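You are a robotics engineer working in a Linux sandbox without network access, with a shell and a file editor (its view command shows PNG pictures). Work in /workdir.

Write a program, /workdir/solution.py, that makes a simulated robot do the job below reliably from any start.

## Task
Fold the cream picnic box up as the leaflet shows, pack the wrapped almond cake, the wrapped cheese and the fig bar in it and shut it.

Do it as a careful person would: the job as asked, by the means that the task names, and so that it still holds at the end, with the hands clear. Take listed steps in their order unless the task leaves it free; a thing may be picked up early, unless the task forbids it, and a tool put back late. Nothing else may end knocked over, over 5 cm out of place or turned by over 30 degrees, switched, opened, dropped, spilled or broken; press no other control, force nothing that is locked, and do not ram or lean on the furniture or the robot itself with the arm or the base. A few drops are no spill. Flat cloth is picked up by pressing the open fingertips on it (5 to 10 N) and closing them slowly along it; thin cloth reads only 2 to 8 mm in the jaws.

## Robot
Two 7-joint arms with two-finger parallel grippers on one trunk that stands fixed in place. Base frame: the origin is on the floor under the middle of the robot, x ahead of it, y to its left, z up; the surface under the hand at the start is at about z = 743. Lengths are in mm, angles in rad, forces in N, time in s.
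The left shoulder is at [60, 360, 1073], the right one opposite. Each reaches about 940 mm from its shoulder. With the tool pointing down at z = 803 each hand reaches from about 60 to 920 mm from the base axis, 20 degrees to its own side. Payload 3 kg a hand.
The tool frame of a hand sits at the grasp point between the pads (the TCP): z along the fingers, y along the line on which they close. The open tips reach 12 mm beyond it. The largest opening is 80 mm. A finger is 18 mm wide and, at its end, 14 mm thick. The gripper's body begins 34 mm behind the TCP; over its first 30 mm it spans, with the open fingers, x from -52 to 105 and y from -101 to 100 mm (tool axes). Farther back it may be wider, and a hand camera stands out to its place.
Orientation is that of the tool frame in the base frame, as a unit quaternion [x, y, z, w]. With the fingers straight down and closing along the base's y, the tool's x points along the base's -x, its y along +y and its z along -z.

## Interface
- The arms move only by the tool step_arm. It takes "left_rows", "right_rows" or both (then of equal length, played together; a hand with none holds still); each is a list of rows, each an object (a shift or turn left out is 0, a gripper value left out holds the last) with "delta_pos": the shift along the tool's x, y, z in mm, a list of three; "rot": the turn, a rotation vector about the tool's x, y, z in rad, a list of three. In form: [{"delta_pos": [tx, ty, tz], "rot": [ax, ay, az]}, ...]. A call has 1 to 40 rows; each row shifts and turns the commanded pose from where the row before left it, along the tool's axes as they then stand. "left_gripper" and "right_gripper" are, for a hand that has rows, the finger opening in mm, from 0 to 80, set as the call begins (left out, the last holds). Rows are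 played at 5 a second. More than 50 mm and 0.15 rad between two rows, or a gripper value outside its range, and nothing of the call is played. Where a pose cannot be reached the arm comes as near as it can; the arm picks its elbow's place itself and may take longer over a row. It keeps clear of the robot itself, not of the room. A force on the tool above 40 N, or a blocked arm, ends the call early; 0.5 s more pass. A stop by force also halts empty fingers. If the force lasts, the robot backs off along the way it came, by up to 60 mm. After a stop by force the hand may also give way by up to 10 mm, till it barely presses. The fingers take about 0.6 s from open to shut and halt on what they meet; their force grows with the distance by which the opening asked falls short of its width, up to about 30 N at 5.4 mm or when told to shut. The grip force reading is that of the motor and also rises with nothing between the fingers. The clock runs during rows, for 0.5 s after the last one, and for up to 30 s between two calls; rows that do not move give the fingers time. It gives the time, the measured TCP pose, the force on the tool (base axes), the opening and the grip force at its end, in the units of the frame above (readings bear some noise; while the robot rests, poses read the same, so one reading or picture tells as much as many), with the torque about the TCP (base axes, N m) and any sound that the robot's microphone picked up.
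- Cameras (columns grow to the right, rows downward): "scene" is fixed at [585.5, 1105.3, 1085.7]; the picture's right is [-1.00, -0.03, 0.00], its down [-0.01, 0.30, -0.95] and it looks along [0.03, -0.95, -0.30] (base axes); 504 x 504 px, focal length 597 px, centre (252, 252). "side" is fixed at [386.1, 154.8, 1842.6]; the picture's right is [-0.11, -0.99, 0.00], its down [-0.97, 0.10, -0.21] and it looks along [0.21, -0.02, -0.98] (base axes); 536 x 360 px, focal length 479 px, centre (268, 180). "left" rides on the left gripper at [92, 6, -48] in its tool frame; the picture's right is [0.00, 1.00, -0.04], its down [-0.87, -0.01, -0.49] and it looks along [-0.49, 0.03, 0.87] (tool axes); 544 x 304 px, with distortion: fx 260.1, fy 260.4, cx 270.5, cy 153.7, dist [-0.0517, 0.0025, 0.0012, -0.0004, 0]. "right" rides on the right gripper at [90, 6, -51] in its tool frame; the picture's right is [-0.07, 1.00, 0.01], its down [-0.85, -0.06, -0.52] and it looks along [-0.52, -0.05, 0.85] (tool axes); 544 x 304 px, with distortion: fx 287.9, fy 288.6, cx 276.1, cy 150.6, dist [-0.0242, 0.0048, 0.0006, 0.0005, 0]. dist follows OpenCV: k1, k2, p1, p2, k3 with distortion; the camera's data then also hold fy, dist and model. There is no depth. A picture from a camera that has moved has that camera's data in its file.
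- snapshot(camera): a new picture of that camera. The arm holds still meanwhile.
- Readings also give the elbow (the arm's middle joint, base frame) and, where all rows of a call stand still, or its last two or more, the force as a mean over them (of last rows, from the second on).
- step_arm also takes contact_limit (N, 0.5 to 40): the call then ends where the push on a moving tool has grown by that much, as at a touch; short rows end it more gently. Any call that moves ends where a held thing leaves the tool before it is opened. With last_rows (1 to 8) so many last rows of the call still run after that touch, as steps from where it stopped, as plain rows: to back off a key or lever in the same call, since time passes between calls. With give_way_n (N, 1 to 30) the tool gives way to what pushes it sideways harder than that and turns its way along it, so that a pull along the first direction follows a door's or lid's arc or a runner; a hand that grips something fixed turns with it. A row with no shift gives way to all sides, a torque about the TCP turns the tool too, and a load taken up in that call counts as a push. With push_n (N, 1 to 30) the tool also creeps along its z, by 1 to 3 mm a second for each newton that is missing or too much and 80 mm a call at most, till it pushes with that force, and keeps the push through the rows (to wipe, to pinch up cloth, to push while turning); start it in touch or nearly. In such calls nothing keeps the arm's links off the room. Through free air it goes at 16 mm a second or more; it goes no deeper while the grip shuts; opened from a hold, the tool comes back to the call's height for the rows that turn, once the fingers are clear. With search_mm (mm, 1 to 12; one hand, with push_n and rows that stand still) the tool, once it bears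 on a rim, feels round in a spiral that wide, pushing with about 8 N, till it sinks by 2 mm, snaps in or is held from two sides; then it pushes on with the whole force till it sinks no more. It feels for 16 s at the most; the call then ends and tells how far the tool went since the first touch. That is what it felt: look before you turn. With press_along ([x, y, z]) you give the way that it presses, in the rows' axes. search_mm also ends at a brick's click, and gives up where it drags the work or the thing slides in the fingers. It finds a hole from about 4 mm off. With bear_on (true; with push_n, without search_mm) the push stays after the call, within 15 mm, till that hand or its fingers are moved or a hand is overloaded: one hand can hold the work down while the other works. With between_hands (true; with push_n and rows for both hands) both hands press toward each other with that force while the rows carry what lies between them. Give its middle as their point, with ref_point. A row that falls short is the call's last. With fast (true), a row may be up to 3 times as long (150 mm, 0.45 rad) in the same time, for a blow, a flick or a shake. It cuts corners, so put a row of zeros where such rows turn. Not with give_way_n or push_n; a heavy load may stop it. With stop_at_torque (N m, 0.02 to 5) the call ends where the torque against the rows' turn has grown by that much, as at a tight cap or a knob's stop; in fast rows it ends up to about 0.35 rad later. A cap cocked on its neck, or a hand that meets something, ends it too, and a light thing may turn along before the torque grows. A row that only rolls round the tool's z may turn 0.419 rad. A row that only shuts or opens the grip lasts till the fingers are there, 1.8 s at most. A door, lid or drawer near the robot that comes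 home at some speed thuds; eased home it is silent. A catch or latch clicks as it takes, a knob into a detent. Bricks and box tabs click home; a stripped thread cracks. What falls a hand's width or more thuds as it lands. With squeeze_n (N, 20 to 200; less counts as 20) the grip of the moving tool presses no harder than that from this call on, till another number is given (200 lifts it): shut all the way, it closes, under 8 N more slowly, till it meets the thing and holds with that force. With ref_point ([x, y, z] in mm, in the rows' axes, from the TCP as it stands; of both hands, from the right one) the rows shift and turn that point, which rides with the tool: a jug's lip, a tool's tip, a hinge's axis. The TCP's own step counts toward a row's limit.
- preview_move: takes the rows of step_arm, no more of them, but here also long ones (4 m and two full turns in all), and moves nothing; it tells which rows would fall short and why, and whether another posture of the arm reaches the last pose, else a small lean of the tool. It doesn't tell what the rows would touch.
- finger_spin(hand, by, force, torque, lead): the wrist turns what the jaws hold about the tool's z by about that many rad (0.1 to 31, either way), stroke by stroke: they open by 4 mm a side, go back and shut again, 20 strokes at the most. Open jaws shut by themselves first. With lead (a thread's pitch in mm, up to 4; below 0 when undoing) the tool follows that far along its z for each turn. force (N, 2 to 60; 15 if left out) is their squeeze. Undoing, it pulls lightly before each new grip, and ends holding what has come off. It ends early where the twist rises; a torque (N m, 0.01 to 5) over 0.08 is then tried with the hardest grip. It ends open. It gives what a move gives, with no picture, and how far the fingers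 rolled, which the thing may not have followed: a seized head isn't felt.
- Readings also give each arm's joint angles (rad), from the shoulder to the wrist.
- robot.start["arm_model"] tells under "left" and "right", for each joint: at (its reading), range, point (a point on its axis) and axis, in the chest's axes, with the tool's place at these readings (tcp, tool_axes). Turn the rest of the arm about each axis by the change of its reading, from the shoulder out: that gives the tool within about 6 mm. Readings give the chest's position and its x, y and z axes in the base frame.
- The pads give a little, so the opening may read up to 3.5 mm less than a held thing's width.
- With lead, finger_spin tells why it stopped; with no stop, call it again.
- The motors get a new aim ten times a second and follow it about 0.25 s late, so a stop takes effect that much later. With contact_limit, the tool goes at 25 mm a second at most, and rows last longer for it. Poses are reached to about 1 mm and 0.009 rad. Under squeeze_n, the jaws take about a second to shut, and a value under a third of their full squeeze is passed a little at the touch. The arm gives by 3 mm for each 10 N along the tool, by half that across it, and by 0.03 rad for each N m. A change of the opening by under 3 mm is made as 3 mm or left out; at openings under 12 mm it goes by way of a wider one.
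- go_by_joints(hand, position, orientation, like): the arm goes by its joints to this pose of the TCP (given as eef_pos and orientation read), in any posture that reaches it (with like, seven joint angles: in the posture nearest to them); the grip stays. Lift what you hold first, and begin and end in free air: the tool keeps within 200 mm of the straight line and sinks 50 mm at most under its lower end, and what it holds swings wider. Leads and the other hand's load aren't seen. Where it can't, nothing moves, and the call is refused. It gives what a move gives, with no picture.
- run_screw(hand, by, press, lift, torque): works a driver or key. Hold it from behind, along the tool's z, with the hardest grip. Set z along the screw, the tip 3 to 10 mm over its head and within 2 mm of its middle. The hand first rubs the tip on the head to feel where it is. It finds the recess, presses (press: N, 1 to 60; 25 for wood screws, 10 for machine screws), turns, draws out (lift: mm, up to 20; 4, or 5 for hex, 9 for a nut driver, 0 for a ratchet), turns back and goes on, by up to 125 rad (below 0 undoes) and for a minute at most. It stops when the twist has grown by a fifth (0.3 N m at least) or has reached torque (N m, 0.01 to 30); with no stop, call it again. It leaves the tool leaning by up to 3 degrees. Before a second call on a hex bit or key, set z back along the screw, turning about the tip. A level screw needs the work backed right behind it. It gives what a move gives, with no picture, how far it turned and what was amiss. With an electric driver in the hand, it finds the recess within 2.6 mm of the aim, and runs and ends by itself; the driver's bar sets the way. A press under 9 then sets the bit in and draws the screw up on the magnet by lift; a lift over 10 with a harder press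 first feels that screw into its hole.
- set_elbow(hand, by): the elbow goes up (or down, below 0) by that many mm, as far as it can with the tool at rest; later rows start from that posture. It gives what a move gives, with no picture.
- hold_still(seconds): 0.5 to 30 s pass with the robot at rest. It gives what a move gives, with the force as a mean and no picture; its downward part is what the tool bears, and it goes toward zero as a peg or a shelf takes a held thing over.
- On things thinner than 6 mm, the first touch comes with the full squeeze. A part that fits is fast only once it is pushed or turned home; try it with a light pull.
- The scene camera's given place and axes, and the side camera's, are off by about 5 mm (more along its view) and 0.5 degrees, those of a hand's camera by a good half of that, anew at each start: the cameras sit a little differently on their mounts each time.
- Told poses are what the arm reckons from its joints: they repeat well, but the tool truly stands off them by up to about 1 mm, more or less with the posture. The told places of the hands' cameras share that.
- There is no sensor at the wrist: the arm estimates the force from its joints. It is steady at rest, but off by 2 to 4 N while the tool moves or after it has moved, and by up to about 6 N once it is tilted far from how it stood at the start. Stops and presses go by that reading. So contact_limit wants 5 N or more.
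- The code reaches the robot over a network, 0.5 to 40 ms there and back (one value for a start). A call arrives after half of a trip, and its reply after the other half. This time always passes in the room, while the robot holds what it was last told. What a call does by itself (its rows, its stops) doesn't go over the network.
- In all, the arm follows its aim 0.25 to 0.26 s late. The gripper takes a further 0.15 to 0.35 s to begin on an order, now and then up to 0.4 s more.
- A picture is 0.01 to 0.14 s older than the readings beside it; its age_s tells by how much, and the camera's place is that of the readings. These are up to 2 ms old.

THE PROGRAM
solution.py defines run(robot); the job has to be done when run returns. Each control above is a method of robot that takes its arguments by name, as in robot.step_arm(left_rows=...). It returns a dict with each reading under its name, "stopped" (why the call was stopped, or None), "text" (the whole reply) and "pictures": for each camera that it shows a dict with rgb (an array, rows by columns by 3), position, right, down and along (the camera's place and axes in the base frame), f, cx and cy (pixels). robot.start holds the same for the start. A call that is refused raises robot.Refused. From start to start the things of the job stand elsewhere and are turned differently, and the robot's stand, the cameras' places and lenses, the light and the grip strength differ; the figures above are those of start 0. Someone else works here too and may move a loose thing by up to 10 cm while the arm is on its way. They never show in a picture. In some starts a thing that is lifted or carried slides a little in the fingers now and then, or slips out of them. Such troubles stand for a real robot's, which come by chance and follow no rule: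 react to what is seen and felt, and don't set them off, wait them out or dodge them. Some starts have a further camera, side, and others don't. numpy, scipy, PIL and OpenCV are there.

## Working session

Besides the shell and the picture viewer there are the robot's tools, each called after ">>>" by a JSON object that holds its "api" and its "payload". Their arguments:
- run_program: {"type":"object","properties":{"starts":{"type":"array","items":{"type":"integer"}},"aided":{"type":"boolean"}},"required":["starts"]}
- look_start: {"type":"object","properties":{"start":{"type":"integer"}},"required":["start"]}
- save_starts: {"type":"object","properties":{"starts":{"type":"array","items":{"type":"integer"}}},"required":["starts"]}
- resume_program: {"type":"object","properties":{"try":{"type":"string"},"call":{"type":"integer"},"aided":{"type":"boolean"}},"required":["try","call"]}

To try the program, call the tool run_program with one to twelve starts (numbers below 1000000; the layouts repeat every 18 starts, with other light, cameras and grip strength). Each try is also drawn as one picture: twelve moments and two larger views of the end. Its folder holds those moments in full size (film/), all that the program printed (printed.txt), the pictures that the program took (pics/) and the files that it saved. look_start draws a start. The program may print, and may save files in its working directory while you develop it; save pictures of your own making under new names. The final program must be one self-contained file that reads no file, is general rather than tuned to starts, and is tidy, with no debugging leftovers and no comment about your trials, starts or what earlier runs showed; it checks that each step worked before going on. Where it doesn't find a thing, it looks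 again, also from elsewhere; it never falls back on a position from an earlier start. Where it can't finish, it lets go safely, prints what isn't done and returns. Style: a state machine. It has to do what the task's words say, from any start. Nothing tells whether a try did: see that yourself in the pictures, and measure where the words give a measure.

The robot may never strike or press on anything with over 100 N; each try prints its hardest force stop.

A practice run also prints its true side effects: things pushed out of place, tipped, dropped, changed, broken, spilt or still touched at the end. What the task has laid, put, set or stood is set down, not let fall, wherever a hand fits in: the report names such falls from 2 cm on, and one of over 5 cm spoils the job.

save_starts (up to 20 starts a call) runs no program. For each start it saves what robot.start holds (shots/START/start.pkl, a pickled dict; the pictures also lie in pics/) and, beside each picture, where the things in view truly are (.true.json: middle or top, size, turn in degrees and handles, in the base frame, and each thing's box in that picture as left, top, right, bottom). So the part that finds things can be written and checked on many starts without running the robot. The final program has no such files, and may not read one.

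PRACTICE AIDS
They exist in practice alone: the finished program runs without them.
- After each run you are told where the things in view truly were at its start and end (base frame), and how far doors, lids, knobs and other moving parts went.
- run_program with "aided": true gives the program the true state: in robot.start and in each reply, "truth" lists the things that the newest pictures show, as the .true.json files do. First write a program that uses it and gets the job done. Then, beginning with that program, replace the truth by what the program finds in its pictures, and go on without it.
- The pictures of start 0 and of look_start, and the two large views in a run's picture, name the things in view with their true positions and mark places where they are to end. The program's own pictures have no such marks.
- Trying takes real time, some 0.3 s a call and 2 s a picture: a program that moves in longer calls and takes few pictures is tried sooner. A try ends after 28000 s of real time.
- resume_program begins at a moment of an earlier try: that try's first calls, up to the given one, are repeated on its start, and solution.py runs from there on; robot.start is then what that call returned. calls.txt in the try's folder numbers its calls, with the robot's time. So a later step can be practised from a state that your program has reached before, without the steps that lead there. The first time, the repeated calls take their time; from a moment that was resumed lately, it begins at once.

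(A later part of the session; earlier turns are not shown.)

```bash
cd /workdir && for f in g1.py g2.py g3.py h1.py; do echo "#### $f"; cat $f; done
```

```text
#### g1.py
def chain(B,Lid=0,Fl=0):
    p=np.array([0,101.5,1.5]); R=rot(X,B); p1=p+R@(0,50.9,0); R1=rot(X,B+Lid); p2=p1+R1@(0,193.1,0)
    return (p1,R1),(p2,rot(X,B+Lid+Fl))
def back(A):
    P=A.P; A.pt={L:TIP,R_:TIP}; W=rot(Z,180)
    A.go(R_,P(0,-98.2,90,W),gap=30); A.go(R_,P(0,-98.2,14,W),step=12)
    for z in (7,4,2): A.go(R_,P(0,-98.2,z,W),step=1.5); A.log(f'palm{z}','r')
    A.go(R_,P(0,-98.2,20,W),step=5); A.grip(L,40); A.grip(R_,0); A.log('pinch','r')
    p,R=A.cmd[L]; A.go(L,(p-R[:,2]*40,R),(p-R[:,2]*40+Z*90,R),step=20)
    def box(u): Rb=rot(X,20*min(u,2-u)); return np.array([0,-100-110*min(u,1),50*min(u,2-u)**.5])-Rb@(0,-100,0),Rb
    def rh(u): o,Rb=box(u); return P(*(o+Rb@(0,-98.2,20)),Rb@W)
    def lh(u,B,Lid,Fl,r=18):
        o,Rb=box(u); p,Rf=chain(B,Lid,Fl)[1]; return P(*(o+Rb@(p+Rf@(0,r,0))),Rb@Rf@rot(X,-90))
    A.go(L,P(0,330,230,rot(X,-45)),lh(1,-2.7,-2,0,150),gap=80)
    A.go(R_,*[rh(u) for u in np.linspace(0,1,15)[1:]**2]); A.log('lifted','r')
    A.go(L,lh(1,-2.7,-2,0),step=15); A.grip(L,0); A.log(f"flap {A.last['left_finger_gap']}")
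    U=np.linspace(0,1,15)[1:]; U=1-(1-U)**2
    A.play({L:[lh(1+u,15*u,10*u,0,18+u) for u in U],R_:[rh(1+u) for u in U]}); A.log('level')
    A.go(L,*[lh(2,b,15,0,19) for b in range(20,56,4)]); A.log('B55')
    A.go(L,*[lh(2,b,15,0,19) for b in range(56,93,4)]); A.log('B90'); A.call('hold_still',seconds=3)
    A.go(L,*[lh(2,b,10,0,18) for b in range(85,44,-5)]); A.log('B45')
    A.go(L,*[lh(2,45,10,f,18) for f in range(5,106,5)]); A.log('Fl105'); A.call('hold_still',seconds=3)
    A.go(L,*[lh(2,45,10,f,18) for f in range(100,59,-5)]); A.grip(L,80); A.log('open','')
    A.go(L,lh(2,45,10,60,110),step=15); A.grip(R_,60); A.go(R_,A.off(R_,(0,0,110)),step=20); A.log('free','',True)
    A.O+=A.B@(0,-110,0); A.call('hold_still',seconds=1)
def main(A,P):
    back(A)
#### g2.py
def chain(B,Lid=0,Fl=0):
    p=np.array([0,101.5,1.5]); R=rot(X,B); p1=p+R@(0,50.9,0); R1=rot(X,B+Lid); p2=p1+R1@(0,193.1,0)
    return (p1,R1),(p2,rot(X,B+Lid+Fl))
def ear(A,h,sx,sy,w,top,LEAN=0):
    R=rot(X,-sy*10)@rot(Z,w)
    def Q(a,dz=0,s=36,rad=15):
        p=np.array([sx*96.5,sy*98,1.5])+rot(Y,sx*LEAN)@(sx*(-s*sind(a)+rad*cosd(a)),sy*(s*cosd(a)+rad*sind(a)),36)
        return A.P(p[0],p[1],30+dz,R)
    A.go(h,Q(45,80),gap=0); A.go(h,Q(45),step=20)
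    A.go(h,*[Q(a) for a in np.arange(top,45,-8)[::-1]]); A.call('hold_still',seconds=4); A.log(f'ear{top}')
    A.go(h,*[Q(a) for a in np.linspace(top,60,7)],Q(60,90),step=20); A.log('rel','')
def back(A):
    P=A.P; A.pt={L:TIP,R_:TIP}; W=rot(Z,180)
    p,R=A.cmd[L]; A.go(L,(p-R[:,2]*40,R),(p-R[:,2]*40+Z*60,R),step=20)
    ear(A,L,-1,1,-90,158)
    def box(u): Rb=rot(X,20*min(u,2-u)); return np.array([0,-100-110*min(u,1),50*min(u,2-u)**.5])-Rb@(0,-100,0),Rb
    def rh(u): o,Rb=box(u); return P(*(o+Rb@(0,-98.2,20)),Rb@W)
    def lh(u,B,Lid,Fl,r=18,dy=0):
        o,Rb=box(u); p,Rf=chain(B,Lid,Fl)[1]; return P(*(o+Y*dy+Rb@(p+Rf@(0,r,0))),Rb@Rf@rot(X,-90))
    A.go(L,P(0,330,230,rot(X,-45)),lh(1,-2.7,-2,0,150),gap=80)
    A.go(R_,*[rh(u) for u in np.linspace(0,1,15)[1:]**2]); A.log('lifted','r')
    A.go(L,lh(1,-2.7,-2,0),step=15); A.grip(L,0); A.log(f"flap {A.last['left_finger_gap']}")
    U=np.linspace(0,1,15)[1:]; U=1-(1-U)**2
    A.play({L:[lh(1+u,15*u,10*u,0,18+u) for u in U],R_:[rh(1+u) for u in U]}); A.look(); A.log('level')
    for b in (30,50,70,86):
        A.go(L,*[lh(2,b,15,-5,19) for b in range(b-12,b+1,4)]); A.log(f'B{b}')
    A.look(); A.call('hold_still',seconds=3); A.log('held')
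    A.go(L,*[lh(2,b,10,0,18) for b in range(85,44,-5)]); A.log('B45')
    A.go(L,*[lh(2,45,10,f,18) for f in range(5,106,5)]); A.log('Fl105'); A.call('hold_still',seconds=3)
    A.go(L,*[lh(2,45,10,f,18) for f in range(100,54,-5)]); A.log('Fl55')
    A.grip(R_,60); A.go(R_,A.off(R_,(0,0,90)),A.off(R_,(-200,-100,200)),step=20); A.log('free','l',True)
    A.go(L,*[lh(2,b,5,55,18) for b in range(45,-1,-3)]); A.log('tipped','l')
    A.go(L,lh(2,0,5,55,18,-100),step=10); A.log('slid','l')
    A.grip(L,50); A.go(L,lh(2,0,5,55,100,-100),step=15); A.O+=A.B@(0,-210,0); A.look(); A.log('off','',True)
def main(A,P):
    back(A)
#### g3.py
CM=np.array([[.527,0,.12],[0,.5,0],[.12,0,.45]])
def chain(B,Lid=0,Fl=0):
    p=np.array([0,101.5,1.5]); R=rot(X,B); p1=p+R@(0,50.9,0); R1=rot(X,B+Lid); p2=p1+R1@(0,193.1,0)
    return (p1,R1),(p2,rot(X,B+Lid+Fl))
def back(A,home=(575,150),hy=32):
    P=A.P; A.pt={L:TIP,R_:TIP}; W=rot(Z,180)
    O0=A.O.copy(); w0=np.degrees(rvec(A.B)[2])
    def frame(u): A.O[:2]=O0[:2]+u*(home-O0[:2]); A.B=rot(Z,w0+u*(hy-w0))
    def box(u): Rb=rot(X,20*u); return np.array([0,-100,50*u**.5])-Rb@(0,-100,0),Rb
    def rh(u): o,Rb=box(u); return P(*(o+Rb@(0,-98.2,20)),Rb@W)
    def lh(B,Lid,Fl,r=18,u=0):
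        o,Rb=box(u); p,Rf=chain(B,Lid,Fl)[1]; return P(*(o+Rb@(p+Rf@(0,r,0))),Rb@Rf@rot(X,-90))
    path=[]
    for u in np.linspace(0,1,15)[1:]**2: frame(u); path.append(rh(u))
    A.go(L,P(0,330,260,rot(X,-45)),lh(-2.7,-2,0,110,1),gap=80)
    A.go(R_,*path); A.log('lifted','r')
    A.go(L,lh(-2.7,-2,0,18,1),step=15); A.grip(L,0); A.log(f"flap {A.last['left_finger_gap']}")
    U=np.linspace(0,1,15)[1:]; U=1-(1-U)**2
    A.play({L:[lh(15*u,10*u,0,18+u,1-u) for u in U],R_:[rh(1-u) for u in U]})
    A.go(L,*[lh(b,15,-5,19) for b in range(18,87,4)]); A.call('hold_still',seconds=3); A.log('held')
    A.go(L,*[lh(b,10,0) for b in range(85,44,-5)],*[lh(45,10,f) for f in range(5,106,5)]); A.log('Fl105'); A.call('hold_still',seconds=3)
    A.go(L,*[lh(45,10,f) for f in range(100,54,-5)],*[lh(b,-2,54) for b in range(51,24,-3)]); A.grip(L,60); A.go(L,lh(27,-2,54,100),step=15)
    A.grip(R_,60); A.go(R_,A.off(R_,(0,0,110)),step=20); A.look(); A.log('free','',True)
def wings(A,stage=0,top=150):
    P=A.P; A.pt={L:(8.6,0,12),R_:(-8.6,0,12)}; z0={L:.3,R_:.8}; H=91.5; D=43.7; E=H+D-.5; CW=np.array([[.38,0,.12],[0,.5,0],[.14,0,.45]]); C={L:CW,R_:CW}
    def Q(h,x,z,t=0,yaw=0,roll=0,fy=0,up=0,N=0,V=0,lam=0):
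        sg=1 if h==L else -1; d=C[h]@(-sg*N,0,-V); c=np.array([0,101.5,0]); Rl=rot(X,lam)
        return P(*(c+Rl@((.7+sg*x+d[0],254+fy,z+z0[h]+d[2])-c)),Rl@rot(Z,sg*yaw)@rot(Y,sg*t)@rot(X,roll),(sg*8.6,fy,12-up))
    def sym(*pts,**k): A.both([Q(L,*p) for p in pts],[Q(R_,*p) for p in pts],**k)
    def arc(a,up,t,extra=5):
        x=H+D*cosd(a)+1.5*sind(a); z=1.5+D*sind(a)-1.5*cosd(a)
        return (x,z,t,0,0,0,up,min(27,310/(z-1.5)+extra*cosd(a)),extra*sind(a))
    def path(a,f=1,up=14,lam=0):
        r=D if a<=90 else D-up; F=f*270/r
        x=H+r*cosd(a)+1.5*sind(a); z=1.5+r*sind(a)-1.5*cosd(a)
        if a<=90: return (x,z,0,0,0,0,up,F/sind(a)+2*f*cosd(a),2*f)
        return (x,z,min(22,(a-90)*.8),0,0,0,0,F*sind(a)+2*f*cosd(a),-F*cosd(a)+2*f*sind(a),lam)
    if stage<1:
        A.go(L,Q(L,E+6,130,0,15,20,-31,12),gap=60); A.go(R_,P(-150,0,160,rot(Z,90)),Q(R_,E+6,130,0,15,20,-31,12),gap=60)
        sym((E+6,80,0,15,20,-31,12)); sym((E+6,18,-2.5,15,20,-31,12),step=6); A.log('down')
    if stage<2:
        sym((E,18,-2.5,15,20,-31,12,5),step=2); A.log('near')
        sym((E,18,-2.5,0,20,-31,12,5),(E,14,-2.5,-10,20,-43,12,5),step=4,ang=.06); A.log('out')
        sym((E,14,-2.5,-10,6,-43,12,5),ang=.04); A.log('roll')
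        sym((E,14,-2.5,0,6,-43,12,6),ang=.04); A.log('in')
        sym((E,16,-8,0,2,0,12,9),step=4,ang=.04); A.log('level')
    if stage<3:
        b=arc(16,12,-9)[:7]
        sym((E,13,-9,0,0,0,12,16),b+(22,),step=1.5); A.log('buckle')
        sym(b+(25,),b+(27,),b+(27,)); A.log('N27')
        for b in (24,32):
            sym(*[arc(a,12,min(0,-9+(a-18)/3)) for a in np.arange(b-7,b+.1,1)]); A.log(f'arc{b}')
        for b in (47,62):
            sym(*[arc(a,12,min(0,-9+(a-18)/3)) for a in range(b-12,b+1,3)]); A.log(f'arc{b}')
        if abs(A.ang('LW')-A.ang('RW'))>25: return
    sym(*[path(a) for a in range(66,131,4)]); A.log('130')
    sym(*[path(a) for a in range(134,top+1,4)]); A.call('hold_still',seconds=4); A.log('held')
    sym(*[path(a,max(0,1-(top-a)/35)) for a in np.linspace(top,108,7)]); A.log('back')
    sym(*[path(108,0,lam=l) for l in np.linspace(0,22,9)]); A.log('up')
    sym((125,30,10,0,0,0,0,0,0,22),(140,130,0,0,0,0,0,0,0,15),step=15); A.look(); A.log('rel','',True)
def main(A,P):
    wings(A,2)
#### h1.py
def pack(A):
    P=A.P; A.pt={L:TIP,R_:TIP}
    A.go(L,P(100,330,260)); A.go(R_,P(-100,-100,200),gap=80); A.look()
    T=tr(A.last)
    for name,(x,y,w) in (('fig bar',(0,-44,0)),('wrapped almond cake',(-34,32,90)),('wrapped cheese',(38,32,90))):
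        t=T[name]; c=np.array(t['centre'],float); A.say(name,t['size'],t['yaw']); yaw=(t['yaw']+20)%180-20
        R=rot(Z,yaw)@DOWN; zb=c[2]-t['size'][2]/2; wd=min(t['size'][:2])
        W=lambda z:(np.array([c[0],c[1],zb+z+12]),R)
        A.go(R_,W(110),W(40),gap=min(80,wd+9)); A.go(R_,W(7),step=10); f0=A.force(R_)
        o=[]
        for d in np.arange(1.2,-5,-1 if 'cake' in name else -.45):
            A.grip(R_,wd+d+4.5); A.grip(R_,wd+d); o.append(f"{d:.1f}:{A.last['right_finger_gap']-wd:.1f}/{A.last['right_gripper_force']}")
            if A.last['right_gripper_force']>1.3: break
        A.say(*o)
        A.go(R_,W(100),P(x,y,110,rot(Z,w)),P(x,y,30,rot(Z,w)),step=25); A.go(R_,P(x,y,11,rot(Z,w)),step=6); A.log(f"down {A.last['right_finger_gap']} {A.last['right_gripper_force']}",'r')
        A.grip(R_,A.last['right_finger_gap']+9); A.go(R_,P(x,y,120,rot(Z,w)),step=20)
    A.go(R_,P(0,-200,150,rot(Z,90)),squeeze_n=200)
def shut(A,stage=0):
    P=A.P; A.pt={L:(0,40,12),R_:(8.6,0,12)}
    def face(lam,s,off=0):
        B=min(90,lam-np.interp(lam,(24,98),(-2,8))); return np.array([0,101.5,1.5])+rot(X,B)@(0,50.9,0)+rot(X,lam)@(0,s,-1.5-off)
    def hook(lam,s=173,t=None):
        if t is None: t=np.interp(lam,(24,90,120,150),(58,10,10,36))
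        return P(*face(lam,s,20*max(0,np.tan(np.radians(90-lam-t))) if lam<90 else 0),rot(X,-t),(0,40,12))
    def press(lam,s,t): return P(*face(lam,s),rot(X,-t),(0,-40,12))
    def stop(y,z,t=50): return P(0,y,z,rot(X,t)@rot(Z,-90),(8.6,0,12))
    if stage<1:
        A.go(R_,P(0,-200,150),P(0,-200,150,rot(Z,-90)),stop(-150,90),stop(-125,42),gap=60); A.go(R_,stop(-104.5,42),step=8); A.log('stop','r')
        A.go(L,P(0,400,260,rot(X,-30)),hook(17,260,58),gap=80); A.go(L,hook(17,173,58),step=20); A.log('under','l')
        for a,b in ((20,60),(64,98),(100,120),(123,150)):
            A.go(L,*[hook(l) for l in np.linspace(a,b,10)]); A.log(f'hook{b}')
    if stage<2:
        A.go(L,hook(150,95,36),hook(150,90,27),step=10); A.log('slid','l')
        A.pt[L]=(0,-40,12)
        A.go(L,press(150,70,27),step=10); A.log('slid','l')
    def cage(lam,s=70,sink=0):
        p=face(lam,s,-sink); return P(*p,rot(X,-np.degrees(np.arccos((103.5-p[1])/80))),(0,-40,12))
    def tuck(lam,fl):
        h=face(lam,193.1,-1.5); p=h+rot(X,lam+fl)@(0,min(30,h[2]-71),-1.5); return stop(p[1],p[2])
    A.go(L,cage(150),cage(156),cage(161),step=4,ang=.05); A.log('cage','l')
    A.go(R_,stop(-140,45),stop(-140,115),tuck(161,35),step=20)
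    A.go(R_,*[tuck(161,f) for f in range(42,103,6)]); A.log('tuck')
    for l in (165,168,171):
        A.play({L:[cage(a) for a in (l-2,l-1,l)],R_:[tuck(a,102) for a in (l-2,l-1,l)]}); A.log(f'in{l}')
    A.go(R_,stop(-110,75),stop(-110,110),step=8)
    A.go(L,*[cage(a) for a in range(172,180)]); A.log('shut')
    A.pt[R_]=(-8.6,0,12); top=lambda z:P(0,-78,z,rot(X,40)@rot(Z,-90),(-8.6,0,12))
    A.go(R_,top(95),top(66),step=10); A.go(R_,top(52),step=2); A.call('hold_still',seconds=4); A.log('pressed')
    A.go(L,A.off(L,(0,10,10)),A.off(L,(0,80,150)),step=15); A.go(R_,top(70),top(170),step=15); A.call('hold_still',seconds=10); A.look(); A.log('end','',True)
def main(A,P):
    A.fine(); pack(A); shut(A)
```

```bash
cd /workdir; cat truth.py; ls runs | tail -30; ls runs/051*; cat runs/051*/log.txt | cut -c1-400
```

```text
import json,glob
def truth(i):
    T={}
    for f in glob.glob(f'/workdir/shots/{i}/pics/*.true.json'):
        for t in json.load(open(f))['things']: T[t['name'].replace('cream picnic ','')]=t
    return T
027_start12
028_start12
029_start12
030_start12
031_start12
032_start12
033_start12
034_start12
035_start12
036_start12
037_start12
038_start12
039_start0
039_start13
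039_start16
039_start17
039_start5
039_start8
040_start12
041_start12
042_start12
043_start12
044_start12
045_start12
046_start12
047_start12
048_start12
049_start12
050_start12
051_start12
calls.txt
film
film.png
log.txt
pics
printed.txt
solution.py
trace.pkl
fig bar [95.0, 30.0, 18.0] 129.0
1.2:1.5/0.4 0.8:0.6/0.1 0.3:0.6/0.0 -0.1:0.2/1.7
159 down 29.6 0.1 R(0.6,-43.2,10.7) F(-1,-1,0) L=89 R=89 RF=90 LB=92 RB=94 T=81 I=98 B=26 RW=89 Fl=54 box=[577,150,745]/32/0
wrapped almond cake [91.0, 53.0, 21.0] -34.0
1.2:1.5/0.2 0.2:0.8/0.4 -0.8:-2.3/1.8
171 down 50.7 2.0 R(-33.4,32.5,11.9) F(0,0,2) Lid=-2
wrapped cheese [72.0, 44.0, 17.0] -88.0
1.2:0.8/0.0 0.8:0.8/0.1 0.3:0.8/0.0 -0.1:0.3/1.4
185 down 44.3 1.8 R(38.6,33.1,11.7) F(-1,-1,0) 
190 stop R(1.1,-104.1,41.6) F(0,-2,-0) 
192 under L(-0.5,318.1,63.2) F(1,3,7) B=25 LW=89 Fl=71 box=[577,149,745]/32/0
193 hook60 L(-0.3,218.5,193.8) F(0,2,6) R(1.1,-104.1,42.3) F(1,-1,1) B=58 Lid=2 RW=88 Fl=59 box=[577,150,745]/32/0
194 hook98 L(0.4,80.1,224.5) F(1,2,3) R(1.0,-104.0,42.4) F(1,-1,1) B=90 Lid=7
195 hook120 L(-0.1,17.2,203.3) F(-2,1,3) R(1.1,-104.3,42.4) F(0,-1,1) B=91 Lid=29 box=[577,149,745]/32/0
196 hook150 L(1.0,-43.6,142.4) F(-1,11,10) R(1.8,-110.6,43.0) F(0,-9,-3) B=89 Lid=61 Fl=35 box=[577,150,745]/32/0
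197 slid L(-0.0,25.5,98.9) F(1,0,4) RB=90 B=90 Lid=62 Fl=46 box=[572,157,745]/32/0
198 slid L(0.2,42.6,89.4) F(1,2,6) LB=90 B=89 Lid=63 Fl=47
199 cage L(0.4,36.4,77.4) F(0,0,7) B=90 Lid=70 box=[576,149,745]/32/0
201 tuck L(0.4,37.7,76.4) F(1,4,3) R(1.3,-88.3,86.4) F(0,-6,2) LB=89 RB=89 B=86 Lid=81 Fl=83 box=[576,150,745]/32/0
202 in165 L(0.4,36.0,72.4) F(2,4,7) R(1.4,-89.2,73.0) F(-1,-3,2) Lid=79 Fl=93 box=[576,149,745]/32/0
203 in168 L(0.6,34.9,69.2) F(2,5,8) R(1.6,-89.2,71.5) F(-0,-4,2) Lid=82
204 in171 L(0.4,33.7,66.2) F(1,3,6) R(1.4,-89.9,70.9) F(1,-2,1) B=87 Lid=84 Fl=91
206 shut L(0.3,32.1,55.4) F(1,2,7) R(1.2,-109.3,110.4) F(-0,-0,-2) LB=90 RB=90 B=88 Lid=92 Fl=88
209 pressed L(0.3,32.2,54.9) F(1,2,4) R(1.5,-77.8,52.4) F(1,-2,1) Lid=93 Fl=87
213 end L=89 R=89 LB=90 RB=90 T=81 I=98 B=88 Lid=93 LW=89 RW=88 Fl=86 box=[576,149,745]/32/0
```

View /workdir/start0/pics/000_scene.png

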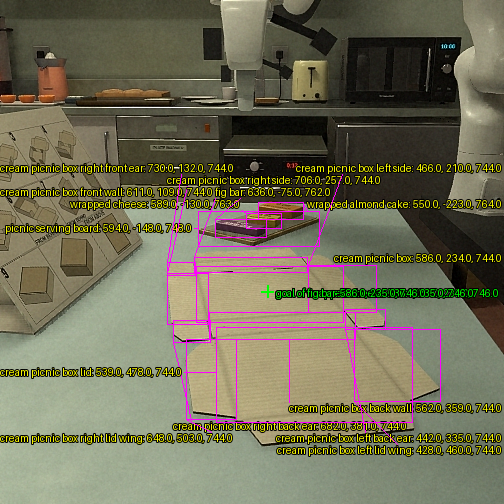

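View /workdir/start0/pics/000_side.png

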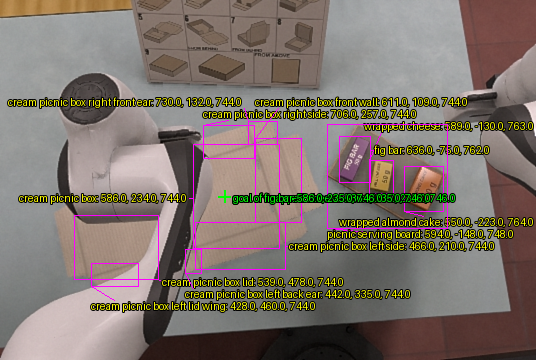

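```bash
cd /workdir && ls runs/051*/pics | head; tail -5 runs/051*/calls.txt | cut -c1-200; python3 - <<'E'
import pickle
t=pickle.load(open('runs/051_start12/trace.pkl','rb'))
print(t[-3]['last']['text'][:1500]); print(t[-1]['last']['text'][:600])
for x in t[-1]['last']['truth'][:20]: print(str(x)[:260])
import glob,re
seen=set()
for f in glob.glob('runs/*/trace.pkl'):
    for e in pickle.load(open(f,'rb')):
        for ln in (e['last'].get('text') or '').split('\n'):
            k=re.sub(r'[-\d.]+','#',ln)
            if k not in seen and any(w in ln for w in ('short','stop','heard','Stop')): seen.add(k); print('>>',ln[:330])
E
```

```text
195_scene.json
195_scene.png
198_scene.json
198_scene.png
270_scene.json
270_scene.png
209 452.3 s hold_still
210 455.2 s step_arm
211 457.5 s step_arm
212 468.1 s hold_still
213 468.1 s snapshot
t: 457.5
left_eef_pos: [495.0, 279.3, 941.1]
left_orientation: [-0.273, 0.935, -0.215, 0.064]
left_ft_force: [0.6, 1.9, 2.6]
left_moment: [-0.16, 0.08, -0.31]
left_finger_gap: 80.0
left_gripper_force: 0.2
left_joint angles: [-1.765, 0.621, 1.688, 2.721, -0.663, 0.351, 1.059]
left_elbow: [107.1, 548.9, 1336.0]
right_eef_pos: [620.6, 83.4, 928.1]
right_orientation: [0.453, 0.823, 0.166, -0.3]
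right_ft_force: [-0.6, 0.1, -2.2]
right_moment: [0.07, 0.08, -0.08]
right_finger_gap: 60.2
right_gripper_force: 0.2
right_joint angles: [0.112, 0.778, 0.541, 1.496, 0.393, 1.011, 1.309]
right_elbow: [326.0, -286.9, 1248.9]
right joints allow a turn about the tool's z of: [0.873, -5.585]
chest position: [0.2, 0.3, 1073.2]
chest axes: [[1.0, 0.0, -0.0002], [0.0, 1.0, 0.0], [0.0002, 0.0, 1.0]]
taken
{'name': 'cream picnic box', 'centre': [576.0, 149.0, 745.0], 'size': [193.0, 203.0, 3.0], 'yaw': 32.0, 'tilt': 0, 'foot_top_z': [744.0, 747.0]}
{'name': 'wrapped almond cake', 'centre': [530.0, 158.0, 757.0], 'size': [91.0, 53.0, 21.0], 'yaw': -58.0, 'tilt': 0, 'foot_top_z': [747.0, 768.0]}
{'name': 'cream picnic box inside', 'top': [576.0, 150.0, 747.0], 'size': [166.0, 166.0], 'yaw': 32.0}
{'name': 'wrapped cheese', 'centre': [591.0, 197.0, 755.0], 'size': [72.0, 44.0, 17.0], 'yaw': -57.0, 'tilt': 0, 'foot_top_z': [747.0, 763.0]}
{'name': 'fig bar', 'centre': [736.0, -68.0, 764.0], 'size': [95.0, 30.0, 18.0], 'yaw': 129.0, 'tilt': 0, 'foot_top_z': [755.0, 773.0]}
{'name': 'cream picnic box wall top', 'centre': [629.0, 66.0, 797.0], 'moves': 'turns', 'axis': [-0.84, -0.54, 0.0], 'pivot': [631.0, 63.0, 796.0], 'now': 80.6, 'shut_open': [90.0, 0.0]}
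{'name': 'cream picnic box lid flap', 'centre': [625.0, 73.0, 772.0], 'handles': [[625.0, 72.0, 758.0]], 'moves': 'turns', 'axis': [0.84, 0.54, 0.0], 'pivot': [624.0, 74.0, 793.0], 'now': 86.5, 'shut_open': [90.0, 0.0]}
{'name': 'cream picnic box inner wall', 'centre': [627.0, 69.0, 772.0], 'handles': [[627.0, 69.0, 755.0]], 'moves': 'turns', 'axis': [-0.84, -0.54, 0.0], 'pivot': [627.0, 68.0, 797.0], 'now': 98.5, 'shut_open': [90.0, 0.0]}
{'name': 'cream picnic box lid', 'centre': [573.0, 155.0, 795.0], 'moves': 'turns', 'axis': [0.84, 0.54, 0.0], 'pivot': [521.0, 237.0, 796.0], 'now': 93.2, 'shut_open': [90.0, 0.0]}
{'name': 'cream picnic box back wall', 'centre': [521.0, 236.0, 771.0], 'moves': 'turns', 'axis': [0.84, 0.54, 0.0], 'pivot': [522.0, 235.0, 745.0], 'now': 87.6, 'shut_open': [90.0, 0.0]}
{'name': 'cream picnic box right back ear', 'centre': [581.0, 269.0, 771.0], 'handles': [[563.0, 257.0, 767.0]], 'moves': 'turns', 'axis': [0.01, 0.01, 1.0], 'pivot': [606.0, 284.0, 771.0], 'now': 89.7, 'shut_open': [90.0, 0.0]}
{'name': 'cream picnic box left back ear', 'centre': [466.0, 196.0, 771.0], 'handles': [[485.0, 207.0, 761.0]], 'moves': 'turns', 'axis': [0.01, 0.01, -1.0], 'pivot': [442.0, 180.0, 771.0], 'now': 89.7, 'shut_open': [90.0, 0.0]}
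{'name': 'cream picnic box right lid wing', 'centre': [653.0, 202.0, 774.0], 'handles': [[659.0, 192.0, 759.0]], 'moves': 'turns', 'axis': [-0.54, 0.84, 0.01], 'pivot': [650.0, 204.0, 795.0], 'now': 88.5, 'shut_open': [90.0, 0.0]}
{'name': 'cream picnic box left lid wing', 'centre': [496.0, 103.0, 774.0], 'handles': [[502.0, 93.0, 759.0]], 'moves': 'turns', 'axis': [0.54, -0.84, -0.01], 'pivot': [495.0, 106.0, 795.0], 'now': 88.8, 'shut_open': [90.0, 0.0]}
{'name': 'cream picnic box right side', 'centre': [658.0, 201.0, 771.0], 'moves': 'turns', 'axis': [0.54, -0.84, 0.0], 'pivot': [658.0, 201.0, 745.0], 'now': 89.4, 'shut_open': [90.0, 0.0]}
{'name': 'cream picnic box left side', 'centre': [495.0, 97.0, 771.0], 'moves': 'turns', 'axis': [-0.54, 0.84, 0.0], 'pivot': [495.0, 97.0, 745.0], 'now': 89.4, 'shut_open': [90.0, 0.0]}
>> right hand out of reach, approached as far as the arm can: row 21 (row 21: joint 7 at its end (1 is at the shoulder); short by 0.0 mm and 0.14 rad)
>> stops so far: 1, the hardest at 52 N
>> stopped in row 4 (left hand): the force on the tool passed its limit at 52 N (the readings are from after the stop); the commanded pose is now the measured one
>> right hand out of reach, approached as far as the arm can: row 13 (row 13: the arm would meet the other arm; short by 9.0 mm and 0.0 rad)
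>> stopped in row 1 (right hand): the held thing left the tool; the commanded pose is now the measured one
>> left hand out of reach, approached as far as the arm can: row 1 (row 1: the arm is stretched; short by 6.0 mm and 0.035 rad)
>> stopped in row 4 (right hand): the force on the tool passed its limit at 40 N (the readings are from after the stop); the commanded pose is now the measured one
>> heard: click, click
>> left hand out of reach, approached as far as the arm can: row 10 (row 10: the arm would meet the other arm; short by 19.0 mm and 0.07 rad)
>> right hand out of reach, approached as far as the arm can: row 1 (row 1: the arm is stretched; short by 7.0 mm and 0.0 rad)
>> left hand out of reach, approached as far as the arm can: row 10 (row 10: joint 4 at its end (1 is at the shoulder); short by 22.0 mm and 0.087 rad)
```

```bash
cd /workdir && python3 - <<'E'
import pickle,glob,numpy as np,cv2
ims=[]
for i in list(range(19))+[21,26,34,35,39,44,1001,1002,5003]:
    s=pickle.load(open(f'shots/{i}/start.pkl','rb'))
    im=np.asarray(s['pictures']['right']['rgb']).copy()
    im=cv2.resize(im,(340,190),interpolation=cv2.INTER_AREA); cv2.putText(im,str(i),(3,16),0,.55,(255,0,0),2); ims.append(im)
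ims=ims[:20]
cv2.imwrite('v/r.png',np.vstack([np.hstack(ims[k:k+4]) for k in range(0,20,4)])[...,::-1])
E
```

```text
(no output)
```

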